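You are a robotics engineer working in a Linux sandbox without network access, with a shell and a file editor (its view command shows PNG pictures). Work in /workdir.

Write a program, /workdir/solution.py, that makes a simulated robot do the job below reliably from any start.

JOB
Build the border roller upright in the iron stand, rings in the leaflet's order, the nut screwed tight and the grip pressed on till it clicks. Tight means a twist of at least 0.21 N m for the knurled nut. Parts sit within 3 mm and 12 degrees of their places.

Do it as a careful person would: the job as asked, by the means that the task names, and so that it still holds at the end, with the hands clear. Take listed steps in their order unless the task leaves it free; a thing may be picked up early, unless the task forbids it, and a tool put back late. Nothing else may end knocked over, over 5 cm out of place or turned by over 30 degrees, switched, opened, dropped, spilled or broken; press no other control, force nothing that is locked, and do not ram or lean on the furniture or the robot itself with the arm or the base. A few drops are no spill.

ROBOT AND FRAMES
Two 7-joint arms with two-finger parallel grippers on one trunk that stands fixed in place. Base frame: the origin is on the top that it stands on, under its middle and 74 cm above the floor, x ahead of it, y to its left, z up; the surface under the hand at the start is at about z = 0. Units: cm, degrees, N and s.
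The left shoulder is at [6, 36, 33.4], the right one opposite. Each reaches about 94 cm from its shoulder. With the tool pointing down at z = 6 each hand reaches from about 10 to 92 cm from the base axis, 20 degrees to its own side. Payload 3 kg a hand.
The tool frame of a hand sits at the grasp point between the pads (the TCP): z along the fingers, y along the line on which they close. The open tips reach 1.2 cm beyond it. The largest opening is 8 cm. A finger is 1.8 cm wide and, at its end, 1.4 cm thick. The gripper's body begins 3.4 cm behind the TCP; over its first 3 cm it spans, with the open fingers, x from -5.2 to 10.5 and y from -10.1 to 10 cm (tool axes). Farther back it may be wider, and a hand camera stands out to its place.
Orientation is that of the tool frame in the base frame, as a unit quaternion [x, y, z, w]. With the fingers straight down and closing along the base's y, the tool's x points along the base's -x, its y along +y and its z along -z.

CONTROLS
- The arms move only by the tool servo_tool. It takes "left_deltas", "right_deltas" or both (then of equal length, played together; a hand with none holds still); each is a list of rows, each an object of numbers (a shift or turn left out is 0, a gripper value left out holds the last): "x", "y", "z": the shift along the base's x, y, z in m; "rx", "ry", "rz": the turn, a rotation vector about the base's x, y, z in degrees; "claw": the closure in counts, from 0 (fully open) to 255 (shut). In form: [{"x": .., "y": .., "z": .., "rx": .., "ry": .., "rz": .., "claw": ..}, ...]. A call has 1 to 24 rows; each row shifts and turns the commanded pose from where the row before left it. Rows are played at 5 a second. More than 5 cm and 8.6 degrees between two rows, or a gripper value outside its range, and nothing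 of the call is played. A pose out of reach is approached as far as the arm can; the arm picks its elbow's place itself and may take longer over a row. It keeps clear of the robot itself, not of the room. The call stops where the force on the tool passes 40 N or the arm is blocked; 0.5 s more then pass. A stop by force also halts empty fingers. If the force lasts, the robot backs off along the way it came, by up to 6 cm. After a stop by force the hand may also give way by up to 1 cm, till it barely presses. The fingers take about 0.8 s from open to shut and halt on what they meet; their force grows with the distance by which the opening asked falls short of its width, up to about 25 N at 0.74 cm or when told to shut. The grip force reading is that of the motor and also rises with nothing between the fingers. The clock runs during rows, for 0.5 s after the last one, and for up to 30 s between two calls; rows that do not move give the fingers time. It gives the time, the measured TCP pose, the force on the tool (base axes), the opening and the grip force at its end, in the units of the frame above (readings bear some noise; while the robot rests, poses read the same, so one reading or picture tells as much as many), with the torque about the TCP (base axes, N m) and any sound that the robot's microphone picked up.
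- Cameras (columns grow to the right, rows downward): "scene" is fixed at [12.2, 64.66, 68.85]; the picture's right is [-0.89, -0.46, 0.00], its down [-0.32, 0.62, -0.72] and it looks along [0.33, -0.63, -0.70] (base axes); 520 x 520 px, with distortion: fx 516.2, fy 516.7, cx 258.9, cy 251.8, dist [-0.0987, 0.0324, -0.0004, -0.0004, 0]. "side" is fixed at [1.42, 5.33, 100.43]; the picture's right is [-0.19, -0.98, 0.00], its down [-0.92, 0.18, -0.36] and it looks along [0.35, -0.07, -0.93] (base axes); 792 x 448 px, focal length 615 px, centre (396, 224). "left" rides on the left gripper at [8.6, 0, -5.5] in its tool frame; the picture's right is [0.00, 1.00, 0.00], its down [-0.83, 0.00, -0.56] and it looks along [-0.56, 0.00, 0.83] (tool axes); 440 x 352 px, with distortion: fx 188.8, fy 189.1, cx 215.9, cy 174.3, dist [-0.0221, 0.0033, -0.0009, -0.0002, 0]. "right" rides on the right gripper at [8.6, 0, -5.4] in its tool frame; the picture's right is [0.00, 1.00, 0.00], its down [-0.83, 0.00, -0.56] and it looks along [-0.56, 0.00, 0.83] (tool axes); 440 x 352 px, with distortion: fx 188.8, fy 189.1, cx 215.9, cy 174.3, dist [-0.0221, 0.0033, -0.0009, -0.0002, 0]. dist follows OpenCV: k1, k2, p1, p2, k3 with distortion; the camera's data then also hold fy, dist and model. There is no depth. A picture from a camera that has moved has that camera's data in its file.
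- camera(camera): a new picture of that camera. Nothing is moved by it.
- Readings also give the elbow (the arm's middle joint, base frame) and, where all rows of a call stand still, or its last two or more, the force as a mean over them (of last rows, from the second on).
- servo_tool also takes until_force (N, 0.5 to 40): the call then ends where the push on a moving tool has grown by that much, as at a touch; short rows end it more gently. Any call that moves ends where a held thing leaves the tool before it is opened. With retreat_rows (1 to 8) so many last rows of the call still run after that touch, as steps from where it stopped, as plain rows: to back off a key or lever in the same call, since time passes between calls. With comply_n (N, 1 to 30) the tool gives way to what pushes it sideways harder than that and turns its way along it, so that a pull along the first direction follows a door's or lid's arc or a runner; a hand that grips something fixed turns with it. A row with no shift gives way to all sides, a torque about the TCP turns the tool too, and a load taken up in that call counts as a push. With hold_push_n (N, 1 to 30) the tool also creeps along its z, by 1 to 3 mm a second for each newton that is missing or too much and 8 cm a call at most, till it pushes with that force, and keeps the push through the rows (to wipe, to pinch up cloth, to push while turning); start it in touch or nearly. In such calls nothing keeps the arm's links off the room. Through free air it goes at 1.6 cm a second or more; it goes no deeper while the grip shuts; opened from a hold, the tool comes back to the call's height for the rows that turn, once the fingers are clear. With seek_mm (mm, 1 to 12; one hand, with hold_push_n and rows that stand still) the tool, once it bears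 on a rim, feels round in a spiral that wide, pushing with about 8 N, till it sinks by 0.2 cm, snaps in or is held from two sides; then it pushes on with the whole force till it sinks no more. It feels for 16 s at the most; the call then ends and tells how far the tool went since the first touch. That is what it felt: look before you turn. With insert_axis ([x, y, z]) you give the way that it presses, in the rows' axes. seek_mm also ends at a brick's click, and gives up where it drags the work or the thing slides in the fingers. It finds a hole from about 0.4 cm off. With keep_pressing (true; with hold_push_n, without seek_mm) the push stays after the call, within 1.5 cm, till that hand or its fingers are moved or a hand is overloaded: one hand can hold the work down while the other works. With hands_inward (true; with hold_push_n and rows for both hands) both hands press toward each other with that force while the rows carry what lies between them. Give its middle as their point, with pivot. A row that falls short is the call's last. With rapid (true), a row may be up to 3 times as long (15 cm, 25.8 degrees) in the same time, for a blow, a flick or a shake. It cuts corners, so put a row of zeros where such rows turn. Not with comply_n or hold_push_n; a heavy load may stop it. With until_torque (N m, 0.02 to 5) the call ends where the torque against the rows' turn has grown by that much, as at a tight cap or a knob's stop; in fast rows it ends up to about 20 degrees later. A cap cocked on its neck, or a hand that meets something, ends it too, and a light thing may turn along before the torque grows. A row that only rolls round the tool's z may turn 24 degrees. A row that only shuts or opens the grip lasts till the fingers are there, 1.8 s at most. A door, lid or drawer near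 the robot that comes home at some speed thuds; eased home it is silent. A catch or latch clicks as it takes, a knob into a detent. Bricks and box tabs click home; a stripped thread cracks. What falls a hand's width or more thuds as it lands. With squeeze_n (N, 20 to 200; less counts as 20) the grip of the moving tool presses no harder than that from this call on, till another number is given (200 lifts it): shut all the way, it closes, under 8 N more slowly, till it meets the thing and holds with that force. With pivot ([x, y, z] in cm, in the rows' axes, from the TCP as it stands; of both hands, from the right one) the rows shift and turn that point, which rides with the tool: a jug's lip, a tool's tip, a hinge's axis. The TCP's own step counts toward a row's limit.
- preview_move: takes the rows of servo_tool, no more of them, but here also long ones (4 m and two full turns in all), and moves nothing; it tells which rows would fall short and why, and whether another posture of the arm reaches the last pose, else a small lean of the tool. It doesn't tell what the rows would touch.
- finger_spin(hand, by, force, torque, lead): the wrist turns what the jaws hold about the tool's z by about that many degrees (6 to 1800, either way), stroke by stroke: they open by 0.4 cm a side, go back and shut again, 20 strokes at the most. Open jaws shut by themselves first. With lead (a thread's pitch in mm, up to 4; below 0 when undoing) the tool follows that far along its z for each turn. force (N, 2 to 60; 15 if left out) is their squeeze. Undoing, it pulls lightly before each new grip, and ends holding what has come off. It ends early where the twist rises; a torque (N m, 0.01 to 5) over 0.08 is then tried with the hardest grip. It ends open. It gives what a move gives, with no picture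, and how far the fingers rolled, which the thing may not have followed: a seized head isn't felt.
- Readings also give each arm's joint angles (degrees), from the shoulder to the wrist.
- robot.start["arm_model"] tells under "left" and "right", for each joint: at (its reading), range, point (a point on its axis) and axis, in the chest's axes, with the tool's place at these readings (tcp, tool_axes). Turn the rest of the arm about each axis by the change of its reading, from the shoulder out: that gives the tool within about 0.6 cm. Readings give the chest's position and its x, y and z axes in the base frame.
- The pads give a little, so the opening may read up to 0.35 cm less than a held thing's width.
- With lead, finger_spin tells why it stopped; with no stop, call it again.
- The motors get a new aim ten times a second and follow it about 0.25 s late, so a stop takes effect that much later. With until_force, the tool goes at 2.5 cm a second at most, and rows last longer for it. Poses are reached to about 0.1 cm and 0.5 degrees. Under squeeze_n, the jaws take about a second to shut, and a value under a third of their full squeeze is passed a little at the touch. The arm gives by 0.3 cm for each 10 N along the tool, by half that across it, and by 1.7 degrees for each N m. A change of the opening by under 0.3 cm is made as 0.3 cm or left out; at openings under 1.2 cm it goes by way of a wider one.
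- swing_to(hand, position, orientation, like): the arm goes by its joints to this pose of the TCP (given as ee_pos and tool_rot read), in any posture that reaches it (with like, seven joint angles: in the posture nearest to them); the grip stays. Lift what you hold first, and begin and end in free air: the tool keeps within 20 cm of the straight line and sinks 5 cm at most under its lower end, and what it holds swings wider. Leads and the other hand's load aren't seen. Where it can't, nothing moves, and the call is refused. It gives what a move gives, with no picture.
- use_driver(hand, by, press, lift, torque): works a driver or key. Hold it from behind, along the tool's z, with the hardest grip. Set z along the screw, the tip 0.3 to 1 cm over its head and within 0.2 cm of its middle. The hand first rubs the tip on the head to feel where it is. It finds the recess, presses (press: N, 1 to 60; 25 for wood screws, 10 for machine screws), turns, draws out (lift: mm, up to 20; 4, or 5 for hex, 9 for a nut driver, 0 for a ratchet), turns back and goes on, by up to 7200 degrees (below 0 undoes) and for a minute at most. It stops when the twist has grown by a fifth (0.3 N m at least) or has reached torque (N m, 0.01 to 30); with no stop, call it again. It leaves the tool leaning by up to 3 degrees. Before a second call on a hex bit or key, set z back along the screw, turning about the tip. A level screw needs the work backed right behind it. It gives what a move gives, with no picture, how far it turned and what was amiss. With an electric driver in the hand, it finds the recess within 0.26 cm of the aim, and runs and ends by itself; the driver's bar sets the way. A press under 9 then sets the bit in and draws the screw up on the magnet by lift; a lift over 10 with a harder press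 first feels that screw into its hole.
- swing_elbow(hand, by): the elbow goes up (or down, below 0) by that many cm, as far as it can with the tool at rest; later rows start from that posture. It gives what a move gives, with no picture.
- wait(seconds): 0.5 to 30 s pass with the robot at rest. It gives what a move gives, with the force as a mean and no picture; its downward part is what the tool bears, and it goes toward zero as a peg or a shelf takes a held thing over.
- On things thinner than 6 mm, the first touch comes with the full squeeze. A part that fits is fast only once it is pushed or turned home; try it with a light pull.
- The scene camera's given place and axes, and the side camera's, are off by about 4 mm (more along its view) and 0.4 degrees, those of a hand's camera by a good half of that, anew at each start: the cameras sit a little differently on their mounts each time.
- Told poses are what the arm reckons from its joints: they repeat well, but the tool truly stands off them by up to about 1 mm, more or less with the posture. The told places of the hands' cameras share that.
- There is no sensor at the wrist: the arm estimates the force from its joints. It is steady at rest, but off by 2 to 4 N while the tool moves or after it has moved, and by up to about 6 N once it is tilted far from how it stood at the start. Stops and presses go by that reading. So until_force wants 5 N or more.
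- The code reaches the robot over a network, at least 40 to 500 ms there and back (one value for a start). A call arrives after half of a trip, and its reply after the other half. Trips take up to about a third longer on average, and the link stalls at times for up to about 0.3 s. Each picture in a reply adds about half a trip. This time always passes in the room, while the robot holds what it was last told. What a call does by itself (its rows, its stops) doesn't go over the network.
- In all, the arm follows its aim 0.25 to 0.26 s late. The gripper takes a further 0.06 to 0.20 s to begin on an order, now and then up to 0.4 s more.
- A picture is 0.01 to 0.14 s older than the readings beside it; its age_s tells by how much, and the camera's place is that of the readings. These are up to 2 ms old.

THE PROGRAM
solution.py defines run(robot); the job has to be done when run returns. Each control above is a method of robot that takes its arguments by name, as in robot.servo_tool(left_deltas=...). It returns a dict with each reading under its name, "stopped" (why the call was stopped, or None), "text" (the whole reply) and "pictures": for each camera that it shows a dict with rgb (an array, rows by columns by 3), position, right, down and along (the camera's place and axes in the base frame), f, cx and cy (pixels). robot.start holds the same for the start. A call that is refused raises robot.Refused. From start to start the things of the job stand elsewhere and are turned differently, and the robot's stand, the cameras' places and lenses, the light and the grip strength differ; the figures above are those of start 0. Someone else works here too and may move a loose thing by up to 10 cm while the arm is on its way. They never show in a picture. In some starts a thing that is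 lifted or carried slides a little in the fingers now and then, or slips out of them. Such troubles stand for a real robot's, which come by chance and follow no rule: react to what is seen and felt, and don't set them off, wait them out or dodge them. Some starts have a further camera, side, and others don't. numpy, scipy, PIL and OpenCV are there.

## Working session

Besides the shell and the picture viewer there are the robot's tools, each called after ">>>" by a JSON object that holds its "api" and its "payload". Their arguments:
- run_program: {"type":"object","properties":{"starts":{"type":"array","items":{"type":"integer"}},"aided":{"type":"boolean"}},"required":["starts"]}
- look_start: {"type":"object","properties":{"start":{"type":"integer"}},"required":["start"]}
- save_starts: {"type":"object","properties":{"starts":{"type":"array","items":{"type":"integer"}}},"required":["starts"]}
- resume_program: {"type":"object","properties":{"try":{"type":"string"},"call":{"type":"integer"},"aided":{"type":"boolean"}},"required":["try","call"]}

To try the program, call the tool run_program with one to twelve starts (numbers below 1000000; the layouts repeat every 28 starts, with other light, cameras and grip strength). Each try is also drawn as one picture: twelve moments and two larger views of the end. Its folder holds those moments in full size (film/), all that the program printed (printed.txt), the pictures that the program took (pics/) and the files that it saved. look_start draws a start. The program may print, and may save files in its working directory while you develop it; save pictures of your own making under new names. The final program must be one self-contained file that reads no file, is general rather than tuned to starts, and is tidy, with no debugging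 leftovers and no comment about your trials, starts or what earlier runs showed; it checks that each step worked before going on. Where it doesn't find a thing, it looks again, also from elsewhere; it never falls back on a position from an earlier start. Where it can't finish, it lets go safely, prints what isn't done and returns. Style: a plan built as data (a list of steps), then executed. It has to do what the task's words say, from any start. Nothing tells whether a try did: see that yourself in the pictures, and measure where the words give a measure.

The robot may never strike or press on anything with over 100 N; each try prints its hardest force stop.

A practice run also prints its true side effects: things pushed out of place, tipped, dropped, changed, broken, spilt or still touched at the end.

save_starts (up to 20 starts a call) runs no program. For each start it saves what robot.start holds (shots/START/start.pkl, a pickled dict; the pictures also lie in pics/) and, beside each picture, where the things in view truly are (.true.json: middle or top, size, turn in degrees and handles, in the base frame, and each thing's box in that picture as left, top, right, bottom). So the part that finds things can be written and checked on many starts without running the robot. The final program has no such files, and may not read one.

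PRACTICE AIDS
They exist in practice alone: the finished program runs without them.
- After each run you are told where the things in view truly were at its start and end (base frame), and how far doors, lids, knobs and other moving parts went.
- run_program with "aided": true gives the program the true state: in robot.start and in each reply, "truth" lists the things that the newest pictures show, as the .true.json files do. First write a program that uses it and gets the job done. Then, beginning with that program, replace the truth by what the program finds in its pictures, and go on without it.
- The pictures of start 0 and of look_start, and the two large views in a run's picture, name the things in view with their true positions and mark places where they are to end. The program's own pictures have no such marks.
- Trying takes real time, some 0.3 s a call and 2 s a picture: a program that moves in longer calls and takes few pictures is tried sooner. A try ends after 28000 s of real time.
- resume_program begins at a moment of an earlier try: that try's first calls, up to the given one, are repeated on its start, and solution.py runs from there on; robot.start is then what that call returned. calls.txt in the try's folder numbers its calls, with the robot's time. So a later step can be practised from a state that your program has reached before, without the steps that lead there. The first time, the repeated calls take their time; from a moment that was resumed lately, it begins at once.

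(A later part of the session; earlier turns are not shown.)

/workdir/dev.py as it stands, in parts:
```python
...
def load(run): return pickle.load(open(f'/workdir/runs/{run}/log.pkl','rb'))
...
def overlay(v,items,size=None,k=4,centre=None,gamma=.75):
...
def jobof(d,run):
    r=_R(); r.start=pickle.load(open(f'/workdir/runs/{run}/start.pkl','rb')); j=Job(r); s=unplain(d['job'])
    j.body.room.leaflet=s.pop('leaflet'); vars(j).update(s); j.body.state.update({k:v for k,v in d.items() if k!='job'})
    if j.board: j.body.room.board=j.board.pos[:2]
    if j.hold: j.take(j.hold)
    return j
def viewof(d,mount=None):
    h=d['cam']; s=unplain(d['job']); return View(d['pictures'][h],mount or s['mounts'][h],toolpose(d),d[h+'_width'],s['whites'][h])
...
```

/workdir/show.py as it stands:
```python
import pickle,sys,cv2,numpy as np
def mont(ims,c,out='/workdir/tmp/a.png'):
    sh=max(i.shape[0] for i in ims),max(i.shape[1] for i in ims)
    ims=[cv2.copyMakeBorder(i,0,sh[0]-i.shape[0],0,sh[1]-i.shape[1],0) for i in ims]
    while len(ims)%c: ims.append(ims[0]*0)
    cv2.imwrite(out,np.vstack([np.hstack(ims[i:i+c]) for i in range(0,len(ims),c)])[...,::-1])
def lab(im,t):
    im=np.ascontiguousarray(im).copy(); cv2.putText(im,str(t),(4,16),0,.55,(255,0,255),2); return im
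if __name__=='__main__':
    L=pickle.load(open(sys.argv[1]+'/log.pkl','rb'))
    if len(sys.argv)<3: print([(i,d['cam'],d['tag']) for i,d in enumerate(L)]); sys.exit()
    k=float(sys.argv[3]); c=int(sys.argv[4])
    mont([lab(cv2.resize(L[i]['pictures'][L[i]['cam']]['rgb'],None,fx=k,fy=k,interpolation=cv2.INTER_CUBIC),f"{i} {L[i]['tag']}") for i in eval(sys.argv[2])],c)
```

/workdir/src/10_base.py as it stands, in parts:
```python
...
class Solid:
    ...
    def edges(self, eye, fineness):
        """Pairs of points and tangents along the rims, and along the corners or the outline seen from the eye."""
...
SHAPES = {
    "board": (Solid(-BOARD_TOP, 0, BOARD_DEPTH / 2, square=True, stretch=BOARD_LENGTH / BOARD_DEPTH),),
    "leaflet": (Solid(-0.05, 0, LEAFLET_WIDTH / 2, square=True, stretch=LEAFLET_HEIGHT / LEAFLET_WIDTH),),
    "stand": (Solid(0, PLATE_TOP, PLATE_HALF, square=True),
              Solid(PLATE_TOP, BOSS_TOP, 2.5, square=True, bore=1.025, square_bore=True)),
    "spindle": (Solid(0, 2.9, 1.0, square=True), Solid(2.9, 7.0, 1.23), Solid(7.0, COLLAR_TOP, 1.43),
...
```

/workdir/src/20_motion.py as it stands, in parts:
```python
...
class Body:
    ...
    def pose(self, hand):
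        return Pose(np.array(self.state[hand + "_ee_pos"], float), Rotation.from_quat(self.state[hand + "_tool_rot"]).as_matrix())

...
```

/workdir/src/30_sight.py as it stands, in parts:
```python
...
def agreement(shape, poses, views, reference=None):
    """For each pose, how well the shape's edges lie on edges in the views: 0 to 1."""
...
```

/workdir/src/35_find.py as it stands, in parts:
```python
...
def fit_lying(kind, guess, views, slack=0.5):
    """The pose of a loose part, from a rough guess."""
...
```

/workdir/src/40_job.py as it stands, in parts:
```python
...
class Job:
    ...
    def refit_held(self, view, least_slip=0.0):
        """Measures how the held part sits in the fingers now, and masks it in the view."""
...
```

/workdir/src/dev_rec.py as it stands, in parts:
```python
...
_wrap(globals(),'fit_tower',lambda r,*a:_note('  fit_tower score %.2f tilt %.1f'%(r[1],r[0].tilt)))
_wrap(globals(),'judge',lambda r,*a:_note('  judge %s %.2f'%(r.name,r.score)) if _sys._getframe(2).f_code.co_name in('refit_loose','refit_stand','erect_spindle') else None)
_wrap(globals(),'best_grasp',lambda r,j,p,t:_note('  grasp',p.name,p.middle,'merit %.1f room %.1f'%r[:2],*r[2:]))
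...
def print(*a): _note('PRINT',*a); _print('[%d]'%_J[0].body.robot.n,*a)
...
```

```bash
cd /workdir; for s in 59 73 61 77; do echo "== $s"; sed -n '/STEP screw/,$p' runs/022_start$s/notes.txt | grep -v -E "judge|fit_held|fit_tower|grasp |loose" | cut -c1-420; done
```

```text
== 59
STEP screw the nut tight call 468 clock 877 cpu 65 real 958
  tower [37.47 -6.33  1.6 ] err [ 0.07 -0.03  0.  ] yaw 89.0 tilt 0
  seat nut 0.06 score 0.71 err [-0.03 -0.03  0.06] yaw -173.0 tilt 0
PRINT Trying to screw the nut tight: the nut is not tight on the flange.
  parts 1 of 1 [('grip', 0.62)] stand [37.64 -6.28  0.6 ]
  tower [37.47 -6.22  1.6 ] err [-0.03  0.08  0.  ] yaw 85.0 tilt 0
   [537] tighten_nut [] 386.0 5 [-93.0, 87.0, -173.0] the twist at the wrist rose to the torque asked for [0.0, -0.6, 1.8]
   [540] tighten_nut [] 176.0 4 [-93.0, 87.0, -175.0] the twist at the wrist rose to the torque asked for [-0.9, 1.0, 1.1]
   [545] tighten_nut [] 137.0 4 [-93.0, 88.0, 170.0] the twist at the wrist rose to the torque asked for [-0.5, -0.5, 0.5]
   [547] tighten_nut [] 190.0 4 [-93.0, 88.0, 170.0] the twist at the wrist rose to the torque asked for [-0.5, 0.1, 1.0]
   [549] tighten_nut [] 145.0 4 [-93.0, 89.0, 171.0] the twist at the wrist rose to the torque asked for [0.1, 0.6, 1.0]
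  seat nut -0.08 score 0.74 err [-0.03  0.08 -0.08] yaw 171.0 tilt 0
  tower [37.47 -6.28  1.6 ] err [-0.03  0.02  0.  ] yaw 89.0 tilt 0
  probe free 0.0 -0.19/82 0.05/82 0.04/82 (82, -93.0)
  probe tight 39.6 -0.03/82 0.21/82 0.25/82 0.21/82 0.16/82 0.13/82 0.04/82 (82, -93.0)
  probe undo 39.8 -0.50/82 -0.32/82 -0.42/83 -0.23/83 -0.31/83 -0.28/83 -0.40/83 -0.33/83 -0.34/83 -0.43/83 (83, -93.0)
  probe redo 40.0 -0.21/82 0.19/83 0.21/83 0.23/83 0.38/83 0.09/83 0.09/83 0.14/83 -0.05/83 -0.01/83 0.00/83 0.22/83 0.13/83 0.18/83 0.08/83 0.12/83 -0.04/83 0.14/83 0.09/83 0.08/82 (82, -93.0)
STEP set the grip on the stud call 606 clock 1846 cpu 71 real 3364
  held [ 3.04 -0.    2.23] [-0.83 -0.01 -0.56] tilt 1.1 yaw 98 err [ 0.06 -0.16 -0.07] yaw -94.0 tilt 3
  tower [37.5 -6.5  1.6] err [ 0.  -0.2  0. ] yaw 84.0 tilt 0
  held [ 3.04 -0.    2.23] [-0.83 -0.01 -0.56] tilt 0.3 yaw 98 err [ 0.09 -0.26 -0.04] yaw -95.0 tilt 4
   [624] mount_grip/put_on_stud/feel/play []   [] stopped in row 13 (right hand): touch's li [-2.0, 0.8, 3.4]
  lowered to 19.62 of 19.20 [-2.0, 0.8, 3.4]
   [626] mount_grip/press_till_click/press_down ['heard: snap']   []  [-1.6, 0.4, 12.0]
  seat grip 0.27 score 0.61 err [ 0.   -0.2   0.17] yaw -95.0 tilt 0
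STEP press the grip on till it clicks call 631 clock 1888 cpu 72 real 3422
STEP take the hands clear call 631 clock 1888 cpu 72 real 3422
PRINT The border roller is built.
== 73
STEP screw the nut tight call 415 clock 763 cpu 59 real 829
  tower [31.52 -3.65  1.6 ] err [-0.18 -0.05  0.  ] yaw 110.0 tilt 0
  seat nut 0.05 score 0.77 err [-0.18  0.05  0.05] yaw -119.0 tilt 0
PRINT Trying to screw the nut tight: the nut is not tight on the flange.
  parts 1 of 1 [('grip', 0.58)] stand [31.81 -3.78  0.6 ]
  tower [31.69 -3.71  1.6 ] err [-0.01 -0.01  0.  ] yaw 107.0 tilt 0
   [482] tighten_nut [] 197.0 5 [-72.0, 109.0, -119.0] the twist at the wrist rose to the torque asked for [-1.7, -0.5, -1.7]
   [484] tighten_nut [] 136.0 4 [-72.0, 110.0, -120.0] the twist at the wrist rose to the torque asked for [-2.0, 0.5, -1.1]
   [486] tighten_nut [] 223.0 4 [-72.0, 107.0, -124.0] the twist at the wrist rose to the torque asked for [-2.1, -0.4, -0.9]
  seat nut -0.08 score 0.71 err [-0.01 -0.01 -0.08] yaw -124.0 tilt 0
  tower [31.72 -3.71  1.6 ] err [ 0.02 -0.01  0.  ] yaw 107.0 tilt 0
  probe free 0.0 0.01/129 0.03/129 -0.04/129 (129, -72.0)
  probe tight 32.9 0.19/129 0.30/129 0.23/129 0.23/129 0.17/129 0.16/130 0.15/129 (129, -72.0)
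  probe undo 32.4 -0.09/132 -0.13/131 -0.20/131 -0.12/131 -0.22/131 -0.26/131 -0.10/131 -0.25/131 -0.18/131 -0.27/132 (132, -72.0)
  probe redo 33.2 -0.02/132 0.20/131 0.24/131 0.24/131 0.30/131 0.28/131 0.12/131 0.15/131 0.27/131 0.30/131 0.22/131 0.33/132 0.32/131 0.24/132 0.35/132 0.19/132 0.22/132 0.28/132 0.11/132 0.27/132 (132, -72.0)
STEP set the grip on the stud call 543 clock 1570 cpu 64 real 2722
  held [-2.81  0.05 -0.1 ] [ 0.99 -0.   -0.11] tilt 5.6 yaw -121 err [0.37 0.66 1.35] yaw 70.0 tilt 0
  tower [31.58 -3.71  1.6 ] err [-0.12 -0.01  0.  ] yaw 106.0 tilt 0
  held [-2.84  0.06 -0.29] [ 1.   -0.01 -0.05] tilt 3.0 yaw -121 err [0.18 0.5  1.24] yaw 71.0 tilt 9
   [566] mount_grip/put_on_stud/feel/play []   [] stopped in row 3 (left hand): touch's line [0.1, -0.8, -0.6]
  held [-2.88  0.05 -1.2 ] [ 0.96 -0.    0.27] tilt 18.1 yaw -121 err [0.05 0.28 0.66] yaw 72.0 tilt 27
   [573] mount_grip/put_on_stud/feel/play []   [] stopped in row 2 (left hand): touch's line [-1.7, 0.5, -0.7]
  held [-2.88  0.05 -1.2 ] [ 0.96 -0.    0.27] tilt 0.4 yaw -121 err [0.26 0.42 0.6 ] yaw 71.0 tilt 10
   [579] mount_grip/put_on_stud/feel/play []   [] stopped in row 8 (left hand): touch's line [-1.6, 0.3, -0.6]
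  held [-2.88  0.05 -1.2 ] [ 0.96 -0.    0.27] tilt 0.1 yaw -121 err [0.24 0.36 0.53] yaw 71.0 tilt 9
   [585] mount_grip/put_on_stud/feel/play []   [] stopped in row 7 (left hand): touch's line [-1.5, 0.6, -0.7]
  held [-2.88  0.05 -1.2 ] [ 0.96 -0.    0.27] tilt 0.2 yaw -121 err [0.28 0.38 0.52] yaw 71.0 tilt 9
   [592] mount_grip/put_on_stud/feel/play []   [] stopped in row 3 (left hand): touch's line [-1.6, 2.6, 0.7]
  held [-2.88  0.05 -1.2 ] [ 0.96 -0.    0.27] tilt 0.3 yaw -121 err [0.25 0.42 0.51] yaw 71.0 tilt 9
   [599] mount_grip/put_on_stud/feel/play []   [] stopped in row 3 (left hand): touch's line [-1.1, 0.4, 0.9]
  held [-2.88  0.05 -1.2 ] [ 0.96 -0.    0.27] tilt 0.1 yaw -121 err [0.22 0.42 0.49] yaw 71.0 tilt 9
   [606] mount_grip/put_on_stud/feel/play []   [] stopped in row 8 (left hand): touch's line [-1.3, 0.2, -1.4]
  lowered to 20.39 of 19.20 [-1.3, 0.2, -1.4]
  seat grip 0.20 score 0.69 err [-0.12 -0.11  0.  ] yaw 71.0 tilt 0
STEP press the grip on till it clicks call 616 clock 1675 cpu 67 real 2918
  tower [31.6  -3.72  1.6 ] err [-0.1  -0.12  0.  ] yaw 108.0 tilt 0
   [625] press_grip_home/reach_down_axis/feel/play []   [] stopped in row 5 (left hand): touch's line [-1.4, -1.1, -0.6]
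   [626] press_grip_home/press_till_click/press_down ['heard: snap']   []  [-1.1, -0.1, 9.7]
STEP take the hands clear call 627 clock 1689 cpu 67 real 2936
PRINT The border roller is built.
== 61
STEP screw the nut tight call 381 clock 760 cpu 50 real 822
  tower [36.94 -1.98  1.6 ] err [-0.06  0.02  0.  ] yaw 90.0 tilt 0
   [399] tighten_nut [] 123.0 4 [-90.0, 88.0, 15.0] the twist at the wrist rose to the torque asked for [1.0, -2.5, 0.4]
   [401] tighten_nut [] 159.0 4 [-90.0, 87.0, 3.0] the twist at the wrist rose to the torque asked for [0.5, -0.5, -1.3]
  seat nut -0.10 score 0.76 err [-0.06  0.02 -0.1 ] yaw -5.0 tilt 0
PRINT Trying to screw the nut tight: the nut is not tight on the flange.
  parts 1 of 1 [('grip', 0.58)] stand [37.11 -2.03  0.6 ]
  tower [36.91 -2.12  1.6 ] err [-0.09 -0.12 -0.  ] yaw 86.0 tilt 0
   [447] tighten_nut [] 224.0 4 [-92.0, 87.0, 2.0] the twist at the wrist rose to the torque asked for [2.1, -1.1, -1.6]
   [449] tighten_nut [] 185.0 4 [-92.0, 86.0, 1.0] the twist at the wrist rose to the torque asked for [1.2, -1.1, -1.2]
   [451] tighten_nut [] 114.0 4 [-92.0, 87.0, 5.0] the twist at the wrist rose to the torque asked for [1.6, -0.7, -1.4]
  seat nut 0.06 score 0.73 err [-0.09 -0.12  0.06] yaw 5.0 tilt 0
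  tower [36.96 -2.13  1.6 ] err [-0.04 -0.13 -0.  ] yaw 87.0 tilt 0
  probe free 0.1 0.34/-82 0.33/-82 0.24/-82 (-82, -92.0)
  probe tight 25.2 0.54/-83 0.42/-83 0.36/-83 0.48/-82 0.35/-83 0.35/-83 0.46/-82 (-82, -92.0)
  probe undo 26.0 -0.01/-81 0.12/-81 0.13/-81 0.26/-81 0.05/-79 0.05/-79 0.21/-71 0.11/-62 0.08/-54 0.31/-47 (-47, -92.0)
  probe redo 26.3 0.17/-49 0.06/-54 0.11/-59 0.06/-63 0.18/-68 0.21/-73 0.23/-78 0.23/-83 0.30/-88 0.11/-92 -0.06/-97 0.40/-102 0.51/-106 0.27/-110 0.25/-112 0.37/-113 0.48/-114 0.38/-116 0.45/-117 0.41/-117 (-117, -92.0)
STEP set the grip on the stud call 507 clock 1530 cpu 55 real 2873
  held [ 3.85 -0.09  0.26] [-1.    0.01 -0.02] tilt 0.9 yaw 98 err [ 0.03 -0.04 -0.17] yaw -82.0 tilt 2
  tower [37.   -2.01  1.6 ] err [ 0.1  -0.01 -0.  ] yaw 88.0 tilt 0
  held [ 3.85 -0.09  0.26] [-1.    0.01 -0.02] tilt 0.4 yaw 99 err [ 0.1  -0.03 -0.19] yaw -81.0 tilt 1
   [528] mount_grip/put_on_stud/feel/play []   [] stopped in row 13 (right hand): touch's li [0.2, -0.3, 3.2]
  lowered to 19.61 of 19.20 [0.2, -0.3, 3.2]
   [530] mount_grip/press_till_click/press_down ['heard: snap']   []  [0.4, -2.9, 13.5]
  seat grip 0.10 score 0.57 err [ 0.   -0.01  0.  ] yaw -78.0 tilt 0
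STEP press the grip on till it clicks call 535 clock 1584 cpu 57 real 2947
STEP take the hands clear call 535 clock 1584 cpu 57 real 2947
PRINT The border roller is built.
== 77
STEP screw the nut tight call 375 clock 681 cpu 53 real 774
  tower [ 42.59 -14.77   1.6 ] err [-0.01  0.03  0.  ] yaw -92.0 tilt 0
   [389] tighten_nut [] 70.0 3 [-3.0, -93.0, 110.0] the twist at the wrist rose to the torque asked for [0.7, -1.2, -0.7]
   [390] tighten_nut [] 53.0 2 [-3.0, -93.0, 111.0] the twist at the wrist rose to the torque asked for [0.7, -1.2, -0.6]
   [393] tighten_nut [] 91.0 4 [-3.0, -92.0, 111.0] the twist at the wrist rose to the torque asked for [1.2, -1.6, -0.3]
  seat nut -0.07 score 0.69 err [-0.01  0.03 -0.07] yaw 111.0 tilt 0
  tower [ 42.55 -14.8    1.6 ] err [-0.05  0.    0.  ] yaw -92.0 tilt 0
  probe free 0.1 0.17/-157 0.10/-157 0.03/-157 (-157, -3.0)
  probe tight 43.0 0.24/-158 0.37/-161 0.44/-161 0.33/-161 0.25/-161 0.21/-163 0.11/-163 (-163, -3.0)
  probe undo 43.1 -0.09/-160 -0.21/-152 -0.12/-144 0.15/-136 0.11/-127 0.13/-120 -0.21/-111 0.05/-103 0.07/-95 -0.01/-87 (-87, -3.0)
  probe redo 43.5 -0.23/-90 0.01/-95 -0.19/-100 -0.07/-105 -0.10/-110 -0.07/-114 -0.13/-119 0.04/-124 0.13/-129 0.18/-134 0.05/-138 0.15/-143 -0.02/-148 0.11/-152 0.23/-156 0.44/-157 0.42/-160 0.49/-162 0.29/-165 0.39/-165 (-165, -3.0)
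STEP set the grip on the stud call 450 clock 991 cpu 55 real 1581
  held [2.91 0.03 2.43] [-0.81 -0.01 -0.59] tilt 3.2 yaw 88 err [0.03 0.02 0.09] yaw -82.0 tilt 3
  tower [ 42.64 -14.97   1.6 ] err [ 0.04 -0.17  0.  ] yaw -95.0 tilt 0
  held [2.91 0.03 2.43] [-0.81 -0.01 -0.59] tilt 0.3 yaw 88 err [ 0.01 -0.    0.08] yaw -82.0 tilt 6
   [469] mount_grip/put_on_stud/feel/play []   [] stopped in row 5 (right hand): touch's lin [0.7, -0.9, -1.6]
  held [2.91 0.03 2.43] [-0.81 -0.01 -0.59] tilt 0.2 yaw 88 err [0.03 0.03 0.15] yaw -82.0 tilt 6
   [476] mount_grip/put_on_stud/feel/play []   [] stopped in row 5 (right hand): touch's lin [1.1, 0.8, -1.9]
  held [2.91 0.03 2.43] [-0.81 -0.01 -0.59] tilt 0.2 yaw 87 err [-0.04  0.1   0.03] yaw -82.0 tilt 6
   [482] mount_grip/put_on_stud/feel/play []   [] stopped in row 4 (right hand): touch's lin [1.2, 2.4, 0.7]
  held [2.91 0.03 2.43] [-0.81 -0.01 -0.59] tilt 0.1 yaw 88 err [0.04 0.08 0.  ] yaw -82.0 tilt 6
   [489] mount_grip/put_on_stud/feel/play []   [] stopped in row 12 (right hand): touch's li [1.2, 0.9, 2.3]
  lowered to 19.78 of 19.20 [1.2, 0.9, 2.3]
  seat grip 0.05 score 0.65 err [ 0.04 -0.07  0.05] yaw -83.0 tilt 0
STEP press the grip on till it clicks call 497 clock 1056 cpu 57 real 1678
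  tower [ 42.63 -14.75   1.6 ] err [0.03 0.05 0.  ] yaw -94.0 tilt 0
   [506] press_grip_home/reach_down_axis/feel/play []   [] stopped in row 5 (right hand): touch's lin [0.4, 2.1, -1.8]
   [507] press_grip_home/press_till_click/press_down ['heard: snap']   []  [-0.8, 1.1, 12.7]
STEP take the hands clear call 508 clock 1070 cpu 57 real 1699
PRINT The border roller is built.
```

```bash
cd /workdir && python3 - <<'E'
from dev import *
ims=[]
for R in ('022_start76','022_start80','022_start81','022_start78','022_start59','022_start61'):
    L=load(R); d=[d for d in L if d['tag']=='erect_spindle'][0]; j=jobof(d,R); v=viewof(d); j.refit_held(v)
    st=fit_lying('stand',j.stand.pose,[v]); print(R,d['cam'],v.tool.pos,v.tool.axis,len(v.edges(SHAPES['stand'],st)[0]),agreement(SHAPES['stand'],[st],[v]),st.pos-j.stand.pose.pos)
    im=overlay(v,[(SHAPES['stand'],st)],None,1.2); m=cv2.resize(v.free,None,fx=1.2,fy=1.2); im[m==0]=im[m==0]*.6; ims.append(im)
mont(ims,3)
E
```

```text
022_start76 right [ 38.07 -11.9   15.53] [-0.  1. -0.] 0 [0.] [0. 0. 0.]
022_start80 right [36.72  2.54 15.43] [ 0.26 -0.97 -0.01] 0 [0.] [ 0.53  0.49 -0.  ]
022_start81 right [36.97 -2.9  15.4 ] [ 0.01 -1.   -0.  ] 3 [0.09] [0. 0. 0.]
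022_start78 right [37.16 -2.23 15.47] [-0.02 -1.   -0.  ] 0 [0.] [ 0.01  0.33 -0.  ]
022_start59 right [ 37.5  -15.4   15.37] [ 0.01  1.   -0.01] 14 [0.62] [-0.12 -0.23 -0.01]
022_start61 right [ 37.24 -11.15  15.33] [ 0.    1.   -0.01] 12 [0.53] [-0.05 -0.28 -0.  ]
```

View /workdir/tmp/a.png

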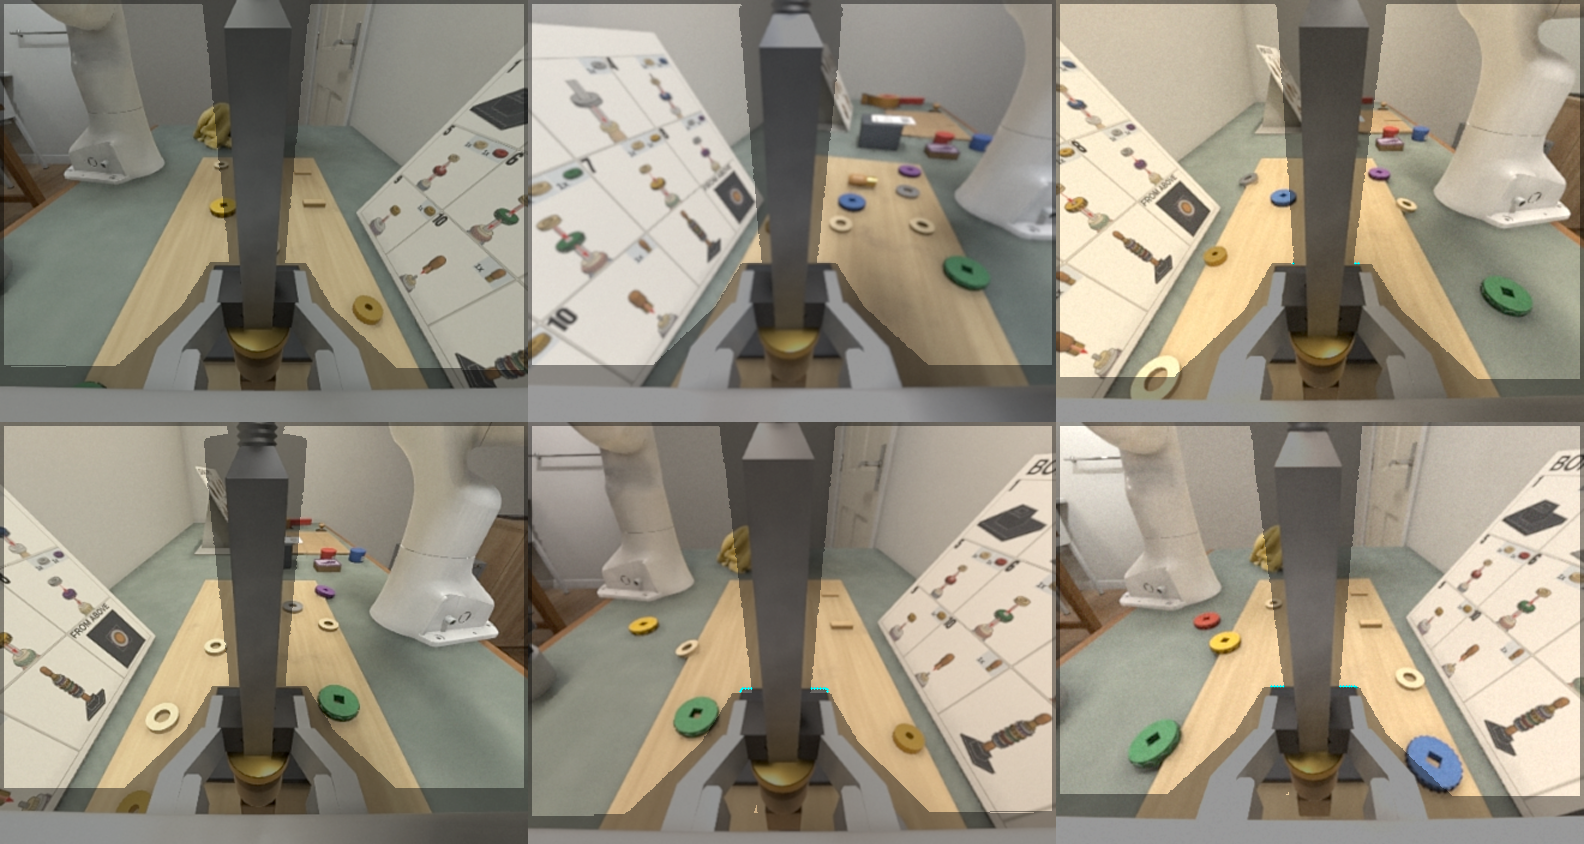

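```bash
cd /workdir && cat build.sh && wc -l src/* && cat src/10_base.py
```

```text
#!/bin/bash
cd /workdir
if [ "$1" = final ]; then cat src/[0-9]*.py > solution.py; else cat src/[0-9]*.py src/dev_rec.py > solution.py; fi
python3 -c "import ast;ast.parse(open('solution.py').read())" && wc -l solution.py
  195 src/10_base.py
  338 src/20_motion.py
  195 src/30_sight.py
  259 src/35_find.py
  658 src/40_job.py
   91 src/dev_rec.py
 1736 total
"""Builds the border roller in its iron stand.

Lengths are in cm, angles in degrees and forces in N, all in the base frame unless a name says otherwise.
The file has four layers: the parts' shapes, motion, sight, and the steps of the job with the plan that lists them.
"""
from collections import Counter
from contextlib import suppress
from dataclasses import dataclass, field, replace
from itertools import permutations

import cv2
import numpy as np
from scipy import ndimage
from scipy.spatial.transform import Rotation

HANDS = ("left", "right")
OTHER = {"left": "right", "right": "left"}
SIDE = {"left": 1.0, "right": -1.0}
X, Y, Z = np.eye(3)


class Failed(Exception):
    """A step, or one attempt at it, did not work."""


# ---------------------------------------------------------------- shapes

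@dataclass(frozen=True)
class Solid:
    """A piece of a part along the part's z, round or square. size and bore are radii or half sides."""
    low: float
    high: float
    size: float
    top_size: float = None
    square: bool = False
    bore: float = 0.0
    square_bore: bool = False
    stretch: float = 1.0
    creased: bool = True

    def size_at(self, z):
        top_size = self.size if self.top_size is None else self.top_size
        return self.size + (top_size - self.size) * (z - self.low) / (self.high - self.low)

    def holds(self, points, skin=0.02):
        x, y, z = np.moveaxis(points, -1, 0)
        ways = {False: np.hypot(x, y), True: np.maximum(np.abs(x), np.abs(y) / self.stretch)}
        inside = (z > self.low - skin) & (z < self.high - skin) & (ways[self.square] < self.size_at(z) - skin)
        return inside & (ways[self.square_bore] > self.bore + skin) if self.bore else inside

    def edges(self, eye, fineness):
        """Pairs of points and tangents along the rims, and along the corners or the outline seen from the eye."""
        spacing = fineness * np.linalg.norm(eye - Z * (self.low + self.high) / 2)

        def line(start, end):
            count = max(int(np.linalg.norm(end - start) / spacing), 1)
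            return start + np.outer((np.arange(count) + 0.5) / count, end - start), np.tile(unit(end - start), (count, 1))

        def corners(size, z):
            return [np.array([x * size, y * size * self.stretch, z]) for x, y in ((1, 1), (-1, 1), (-1, -1), (1, -1))]

        def rim(size, z, square):
            if square:
                ends = corners(size, z)
                return [line(ends[i - 1], ends[i]) for i in range(4)]
            angles = np.linspace(0, 2 * np.pi, max(int(2 * np.pi * size / spacing), 8), endpoint=False)
            outward = np.c_[np.cos(angles), np.sin(angles), 0 * angles]
            return [(size * outward + z * Z, np.cross(Z, outward))]

        ends = [(self.size_at(z), z) for z in (self.low, self.high)]
        found = [edge for size, z in ends for edge in rim(size, z, self.square) if self.creased]
        found += [edge for _, z in ends if self.bore for edge in rim(self.bore, z, self.square_bore)]
        if self.square:
            return found + [line(*pair) for pair in zip(corners(*ends[0]), corners(*ends[1]))]
        grazing = self.size_at(eye[2]) / max(np.hypot(eye[0], eye[1]), 1e-6)
        for side in (-1, 1) if abs(grazing) < 1 else ():
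            outward = turn(Z * (heading(eye) + side * np.degrees(np.arccos(grazing)))) @ X
            found.append(line(*(size * outward + z * Z for size, z in ends)))
        return found

    def raised(self, by):
        return replace(self, low=self.low + by, high=self.high + by)


BOARD_TOP, BOARD_LENGTH, BOARD_DEPTH = 0.6, 88.0, 30.0
LEAFLET_WIDTH, LEAFLET_HEIGHT, LEAFLET_LEAN, LEAFLET_LEDGE = 42.0, 29.7, 30.0, 0.8
PLATE_HALF, PLATE_TOP, BOSS_TOP = 5.5, 1.0, 3.8
COLLAR_TOP, SHAFT_END, SPINDLE_LENGTH, GRIP_LENGTH = 7.6, 17.9, 21.0, 5.6

SHAPES = {
    "board": (Solid(-BOARD_TOP, 0, BOARD_DEPTH / 2, square=True, stretch=BOARD_LENGTH / BOARD_DEPTH),),
    "leaflet": (Solid(-0.05, 0, LEAFLET_WIDTH / 2, square=True, stretch=LEAFLET_HEIGHT / LEAFLET_WIDTH),),
    "stand": (Solid(0, PLATE_TOP, PLATE_HALF, square=True),
              Solid(PLATE_TOP, BOSS_TOP, 2.5, square=True, bore=1.025, square_bore=True)),
    "spindle": (Solid(0, 2.9, 1.0, square=True), Solid(2.9, 7.0, 1.23), Solid(7.0, COLLAR_TOP, 1.43),
                Solid(COLLAR_TOP, SHAFT_END, 0.6, square=True), Solid(SHAFT_END, 18.4, 0.6, 0.3, square=True, creased=False),
                Solid(18.4, SPINDLE_LENGTH, 0.37)),
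    "ring": (Solid(0, 1.2, 2.3, bore=0.61, square_bore=True),),
    "flange": (Solid(0, 0.8, 2.18, bore=0.87),),
    "spacer": (Solid(0, 0.8, 1.79, bore=0.87),),
    "nut": (Solid(0, 1.0, 1.5, bore=0.41),),
    "grip": (Solid(0, 1.9, 0.995, bore=0.41), Solid(1.9, 2.6, 1.0, 1.31, creased=False), Solid(2.6, 4.65, 1.31, creased=False),
             Solid(4.65, 5.2, 1.31, 1.08, creased=False), Solid(5.2, 5.55, 1.08, 0.75, creased=False),
             Solid(5.55, GRIP_LENGTH, 0.75, 0.7)),
}
DISCS = ("ring", "flange", "spacer", "nut")

FINGER_REACH, FINGER_HALF, PALM_DEPTH = 1.2, 0.9, 3.4
CAMERA_PLACE, CAMERA_PITCH = np.array([8.6, 0.0, -5.45]), 34.3


# ---------------------------------------------------------------- poses

def unit(vector):
    vector = np.asarray(vector, float)
    return vector / np.maximum(np.linalg.norm(vector, axis=-1, keepdims=True), 1e-9)


def turn(vector):
    """Rotation matrices for rotation vectors in degrees, in any leading shape."""
    vector = np.asarray(vector, float)
    return Rotation.from_rotvec(vector.reshape(-1, 3), degrees=True).as_matrix().reshape(vector.shape + (3,))


def turn_vector(matrix):
    return Rotation.from_matrix(matrix).as_rotvec(degrees=True)


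def angle_between(a, b):
    return np.degrees(np.arctan2(np.linalg.norm(np.cross(a, b)), np.dot(a, b)))


def align(a, b):
    """The smallest rotation that takes direction a to direction b."""
    return turn(unit(np.cross(a, b)) * angle_between(a, b))


def heading(vector):
    return np.degrees(np.arctan2(vector[1], vector[0]))


def wrap(angle, period=360.0):
    return (angle + period / 2) % period - period / 2


def tool_rotation(yaw=0.0, pitch=0.0):
    """At yaw 0 the camera is on the robot's side; pitch 0 points the fingers down, 90 level with the camera on top."""
    return turn(Z * yaw) @ turn(Y * pitch) @ np.diag([-1.0, 1.0, -1.0])


@dataclass(frozen=True)
class Pose:
    pos: np.ndarray
    rot: np.ndarray = field(default_factory=lambda: np.eye(3))

    def __matmul__(self, other):
        return Pose(self.pos + self.rot @ other.pos, self.rot @ other.rot)

    def inverse(self):
        return Pose(-self.rot.T @ self.pos, self.rot.T)

    def apply(self, points):
        return np.asarray(points, float) @ self.rot.T + self.pos

    def shifted(self, by):
        return Pose(self.pos + by, self.rot)

    def backed(self, distance):
        """Drawn back along its own z."""
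        return self.shifted(-distance * self.axis)

    @property
    def axis(self):
        return self.rot[:, 2]

    @property
    def yaw(self):
        return heading(self.rot[:, 0])

    @property
    def tilt(self):
        return angle_between(self.axis, Z)


def upright(pos, yaw=0.0):
    return Pose(np.array(pos, float), turn(Z * yaw))


def viewing(target, distance, yaw, pitch):
    """The tool pose at which the hand's camera has the target in the middle of its picture."""
    rot = tool_rotation(yaw, pitch)
    along = rot @ turn(-Y * CAMERA_PITCH) @ Z
    return Pose(target - distance * along - rot @ CAMERA_PLACE, rot)
```

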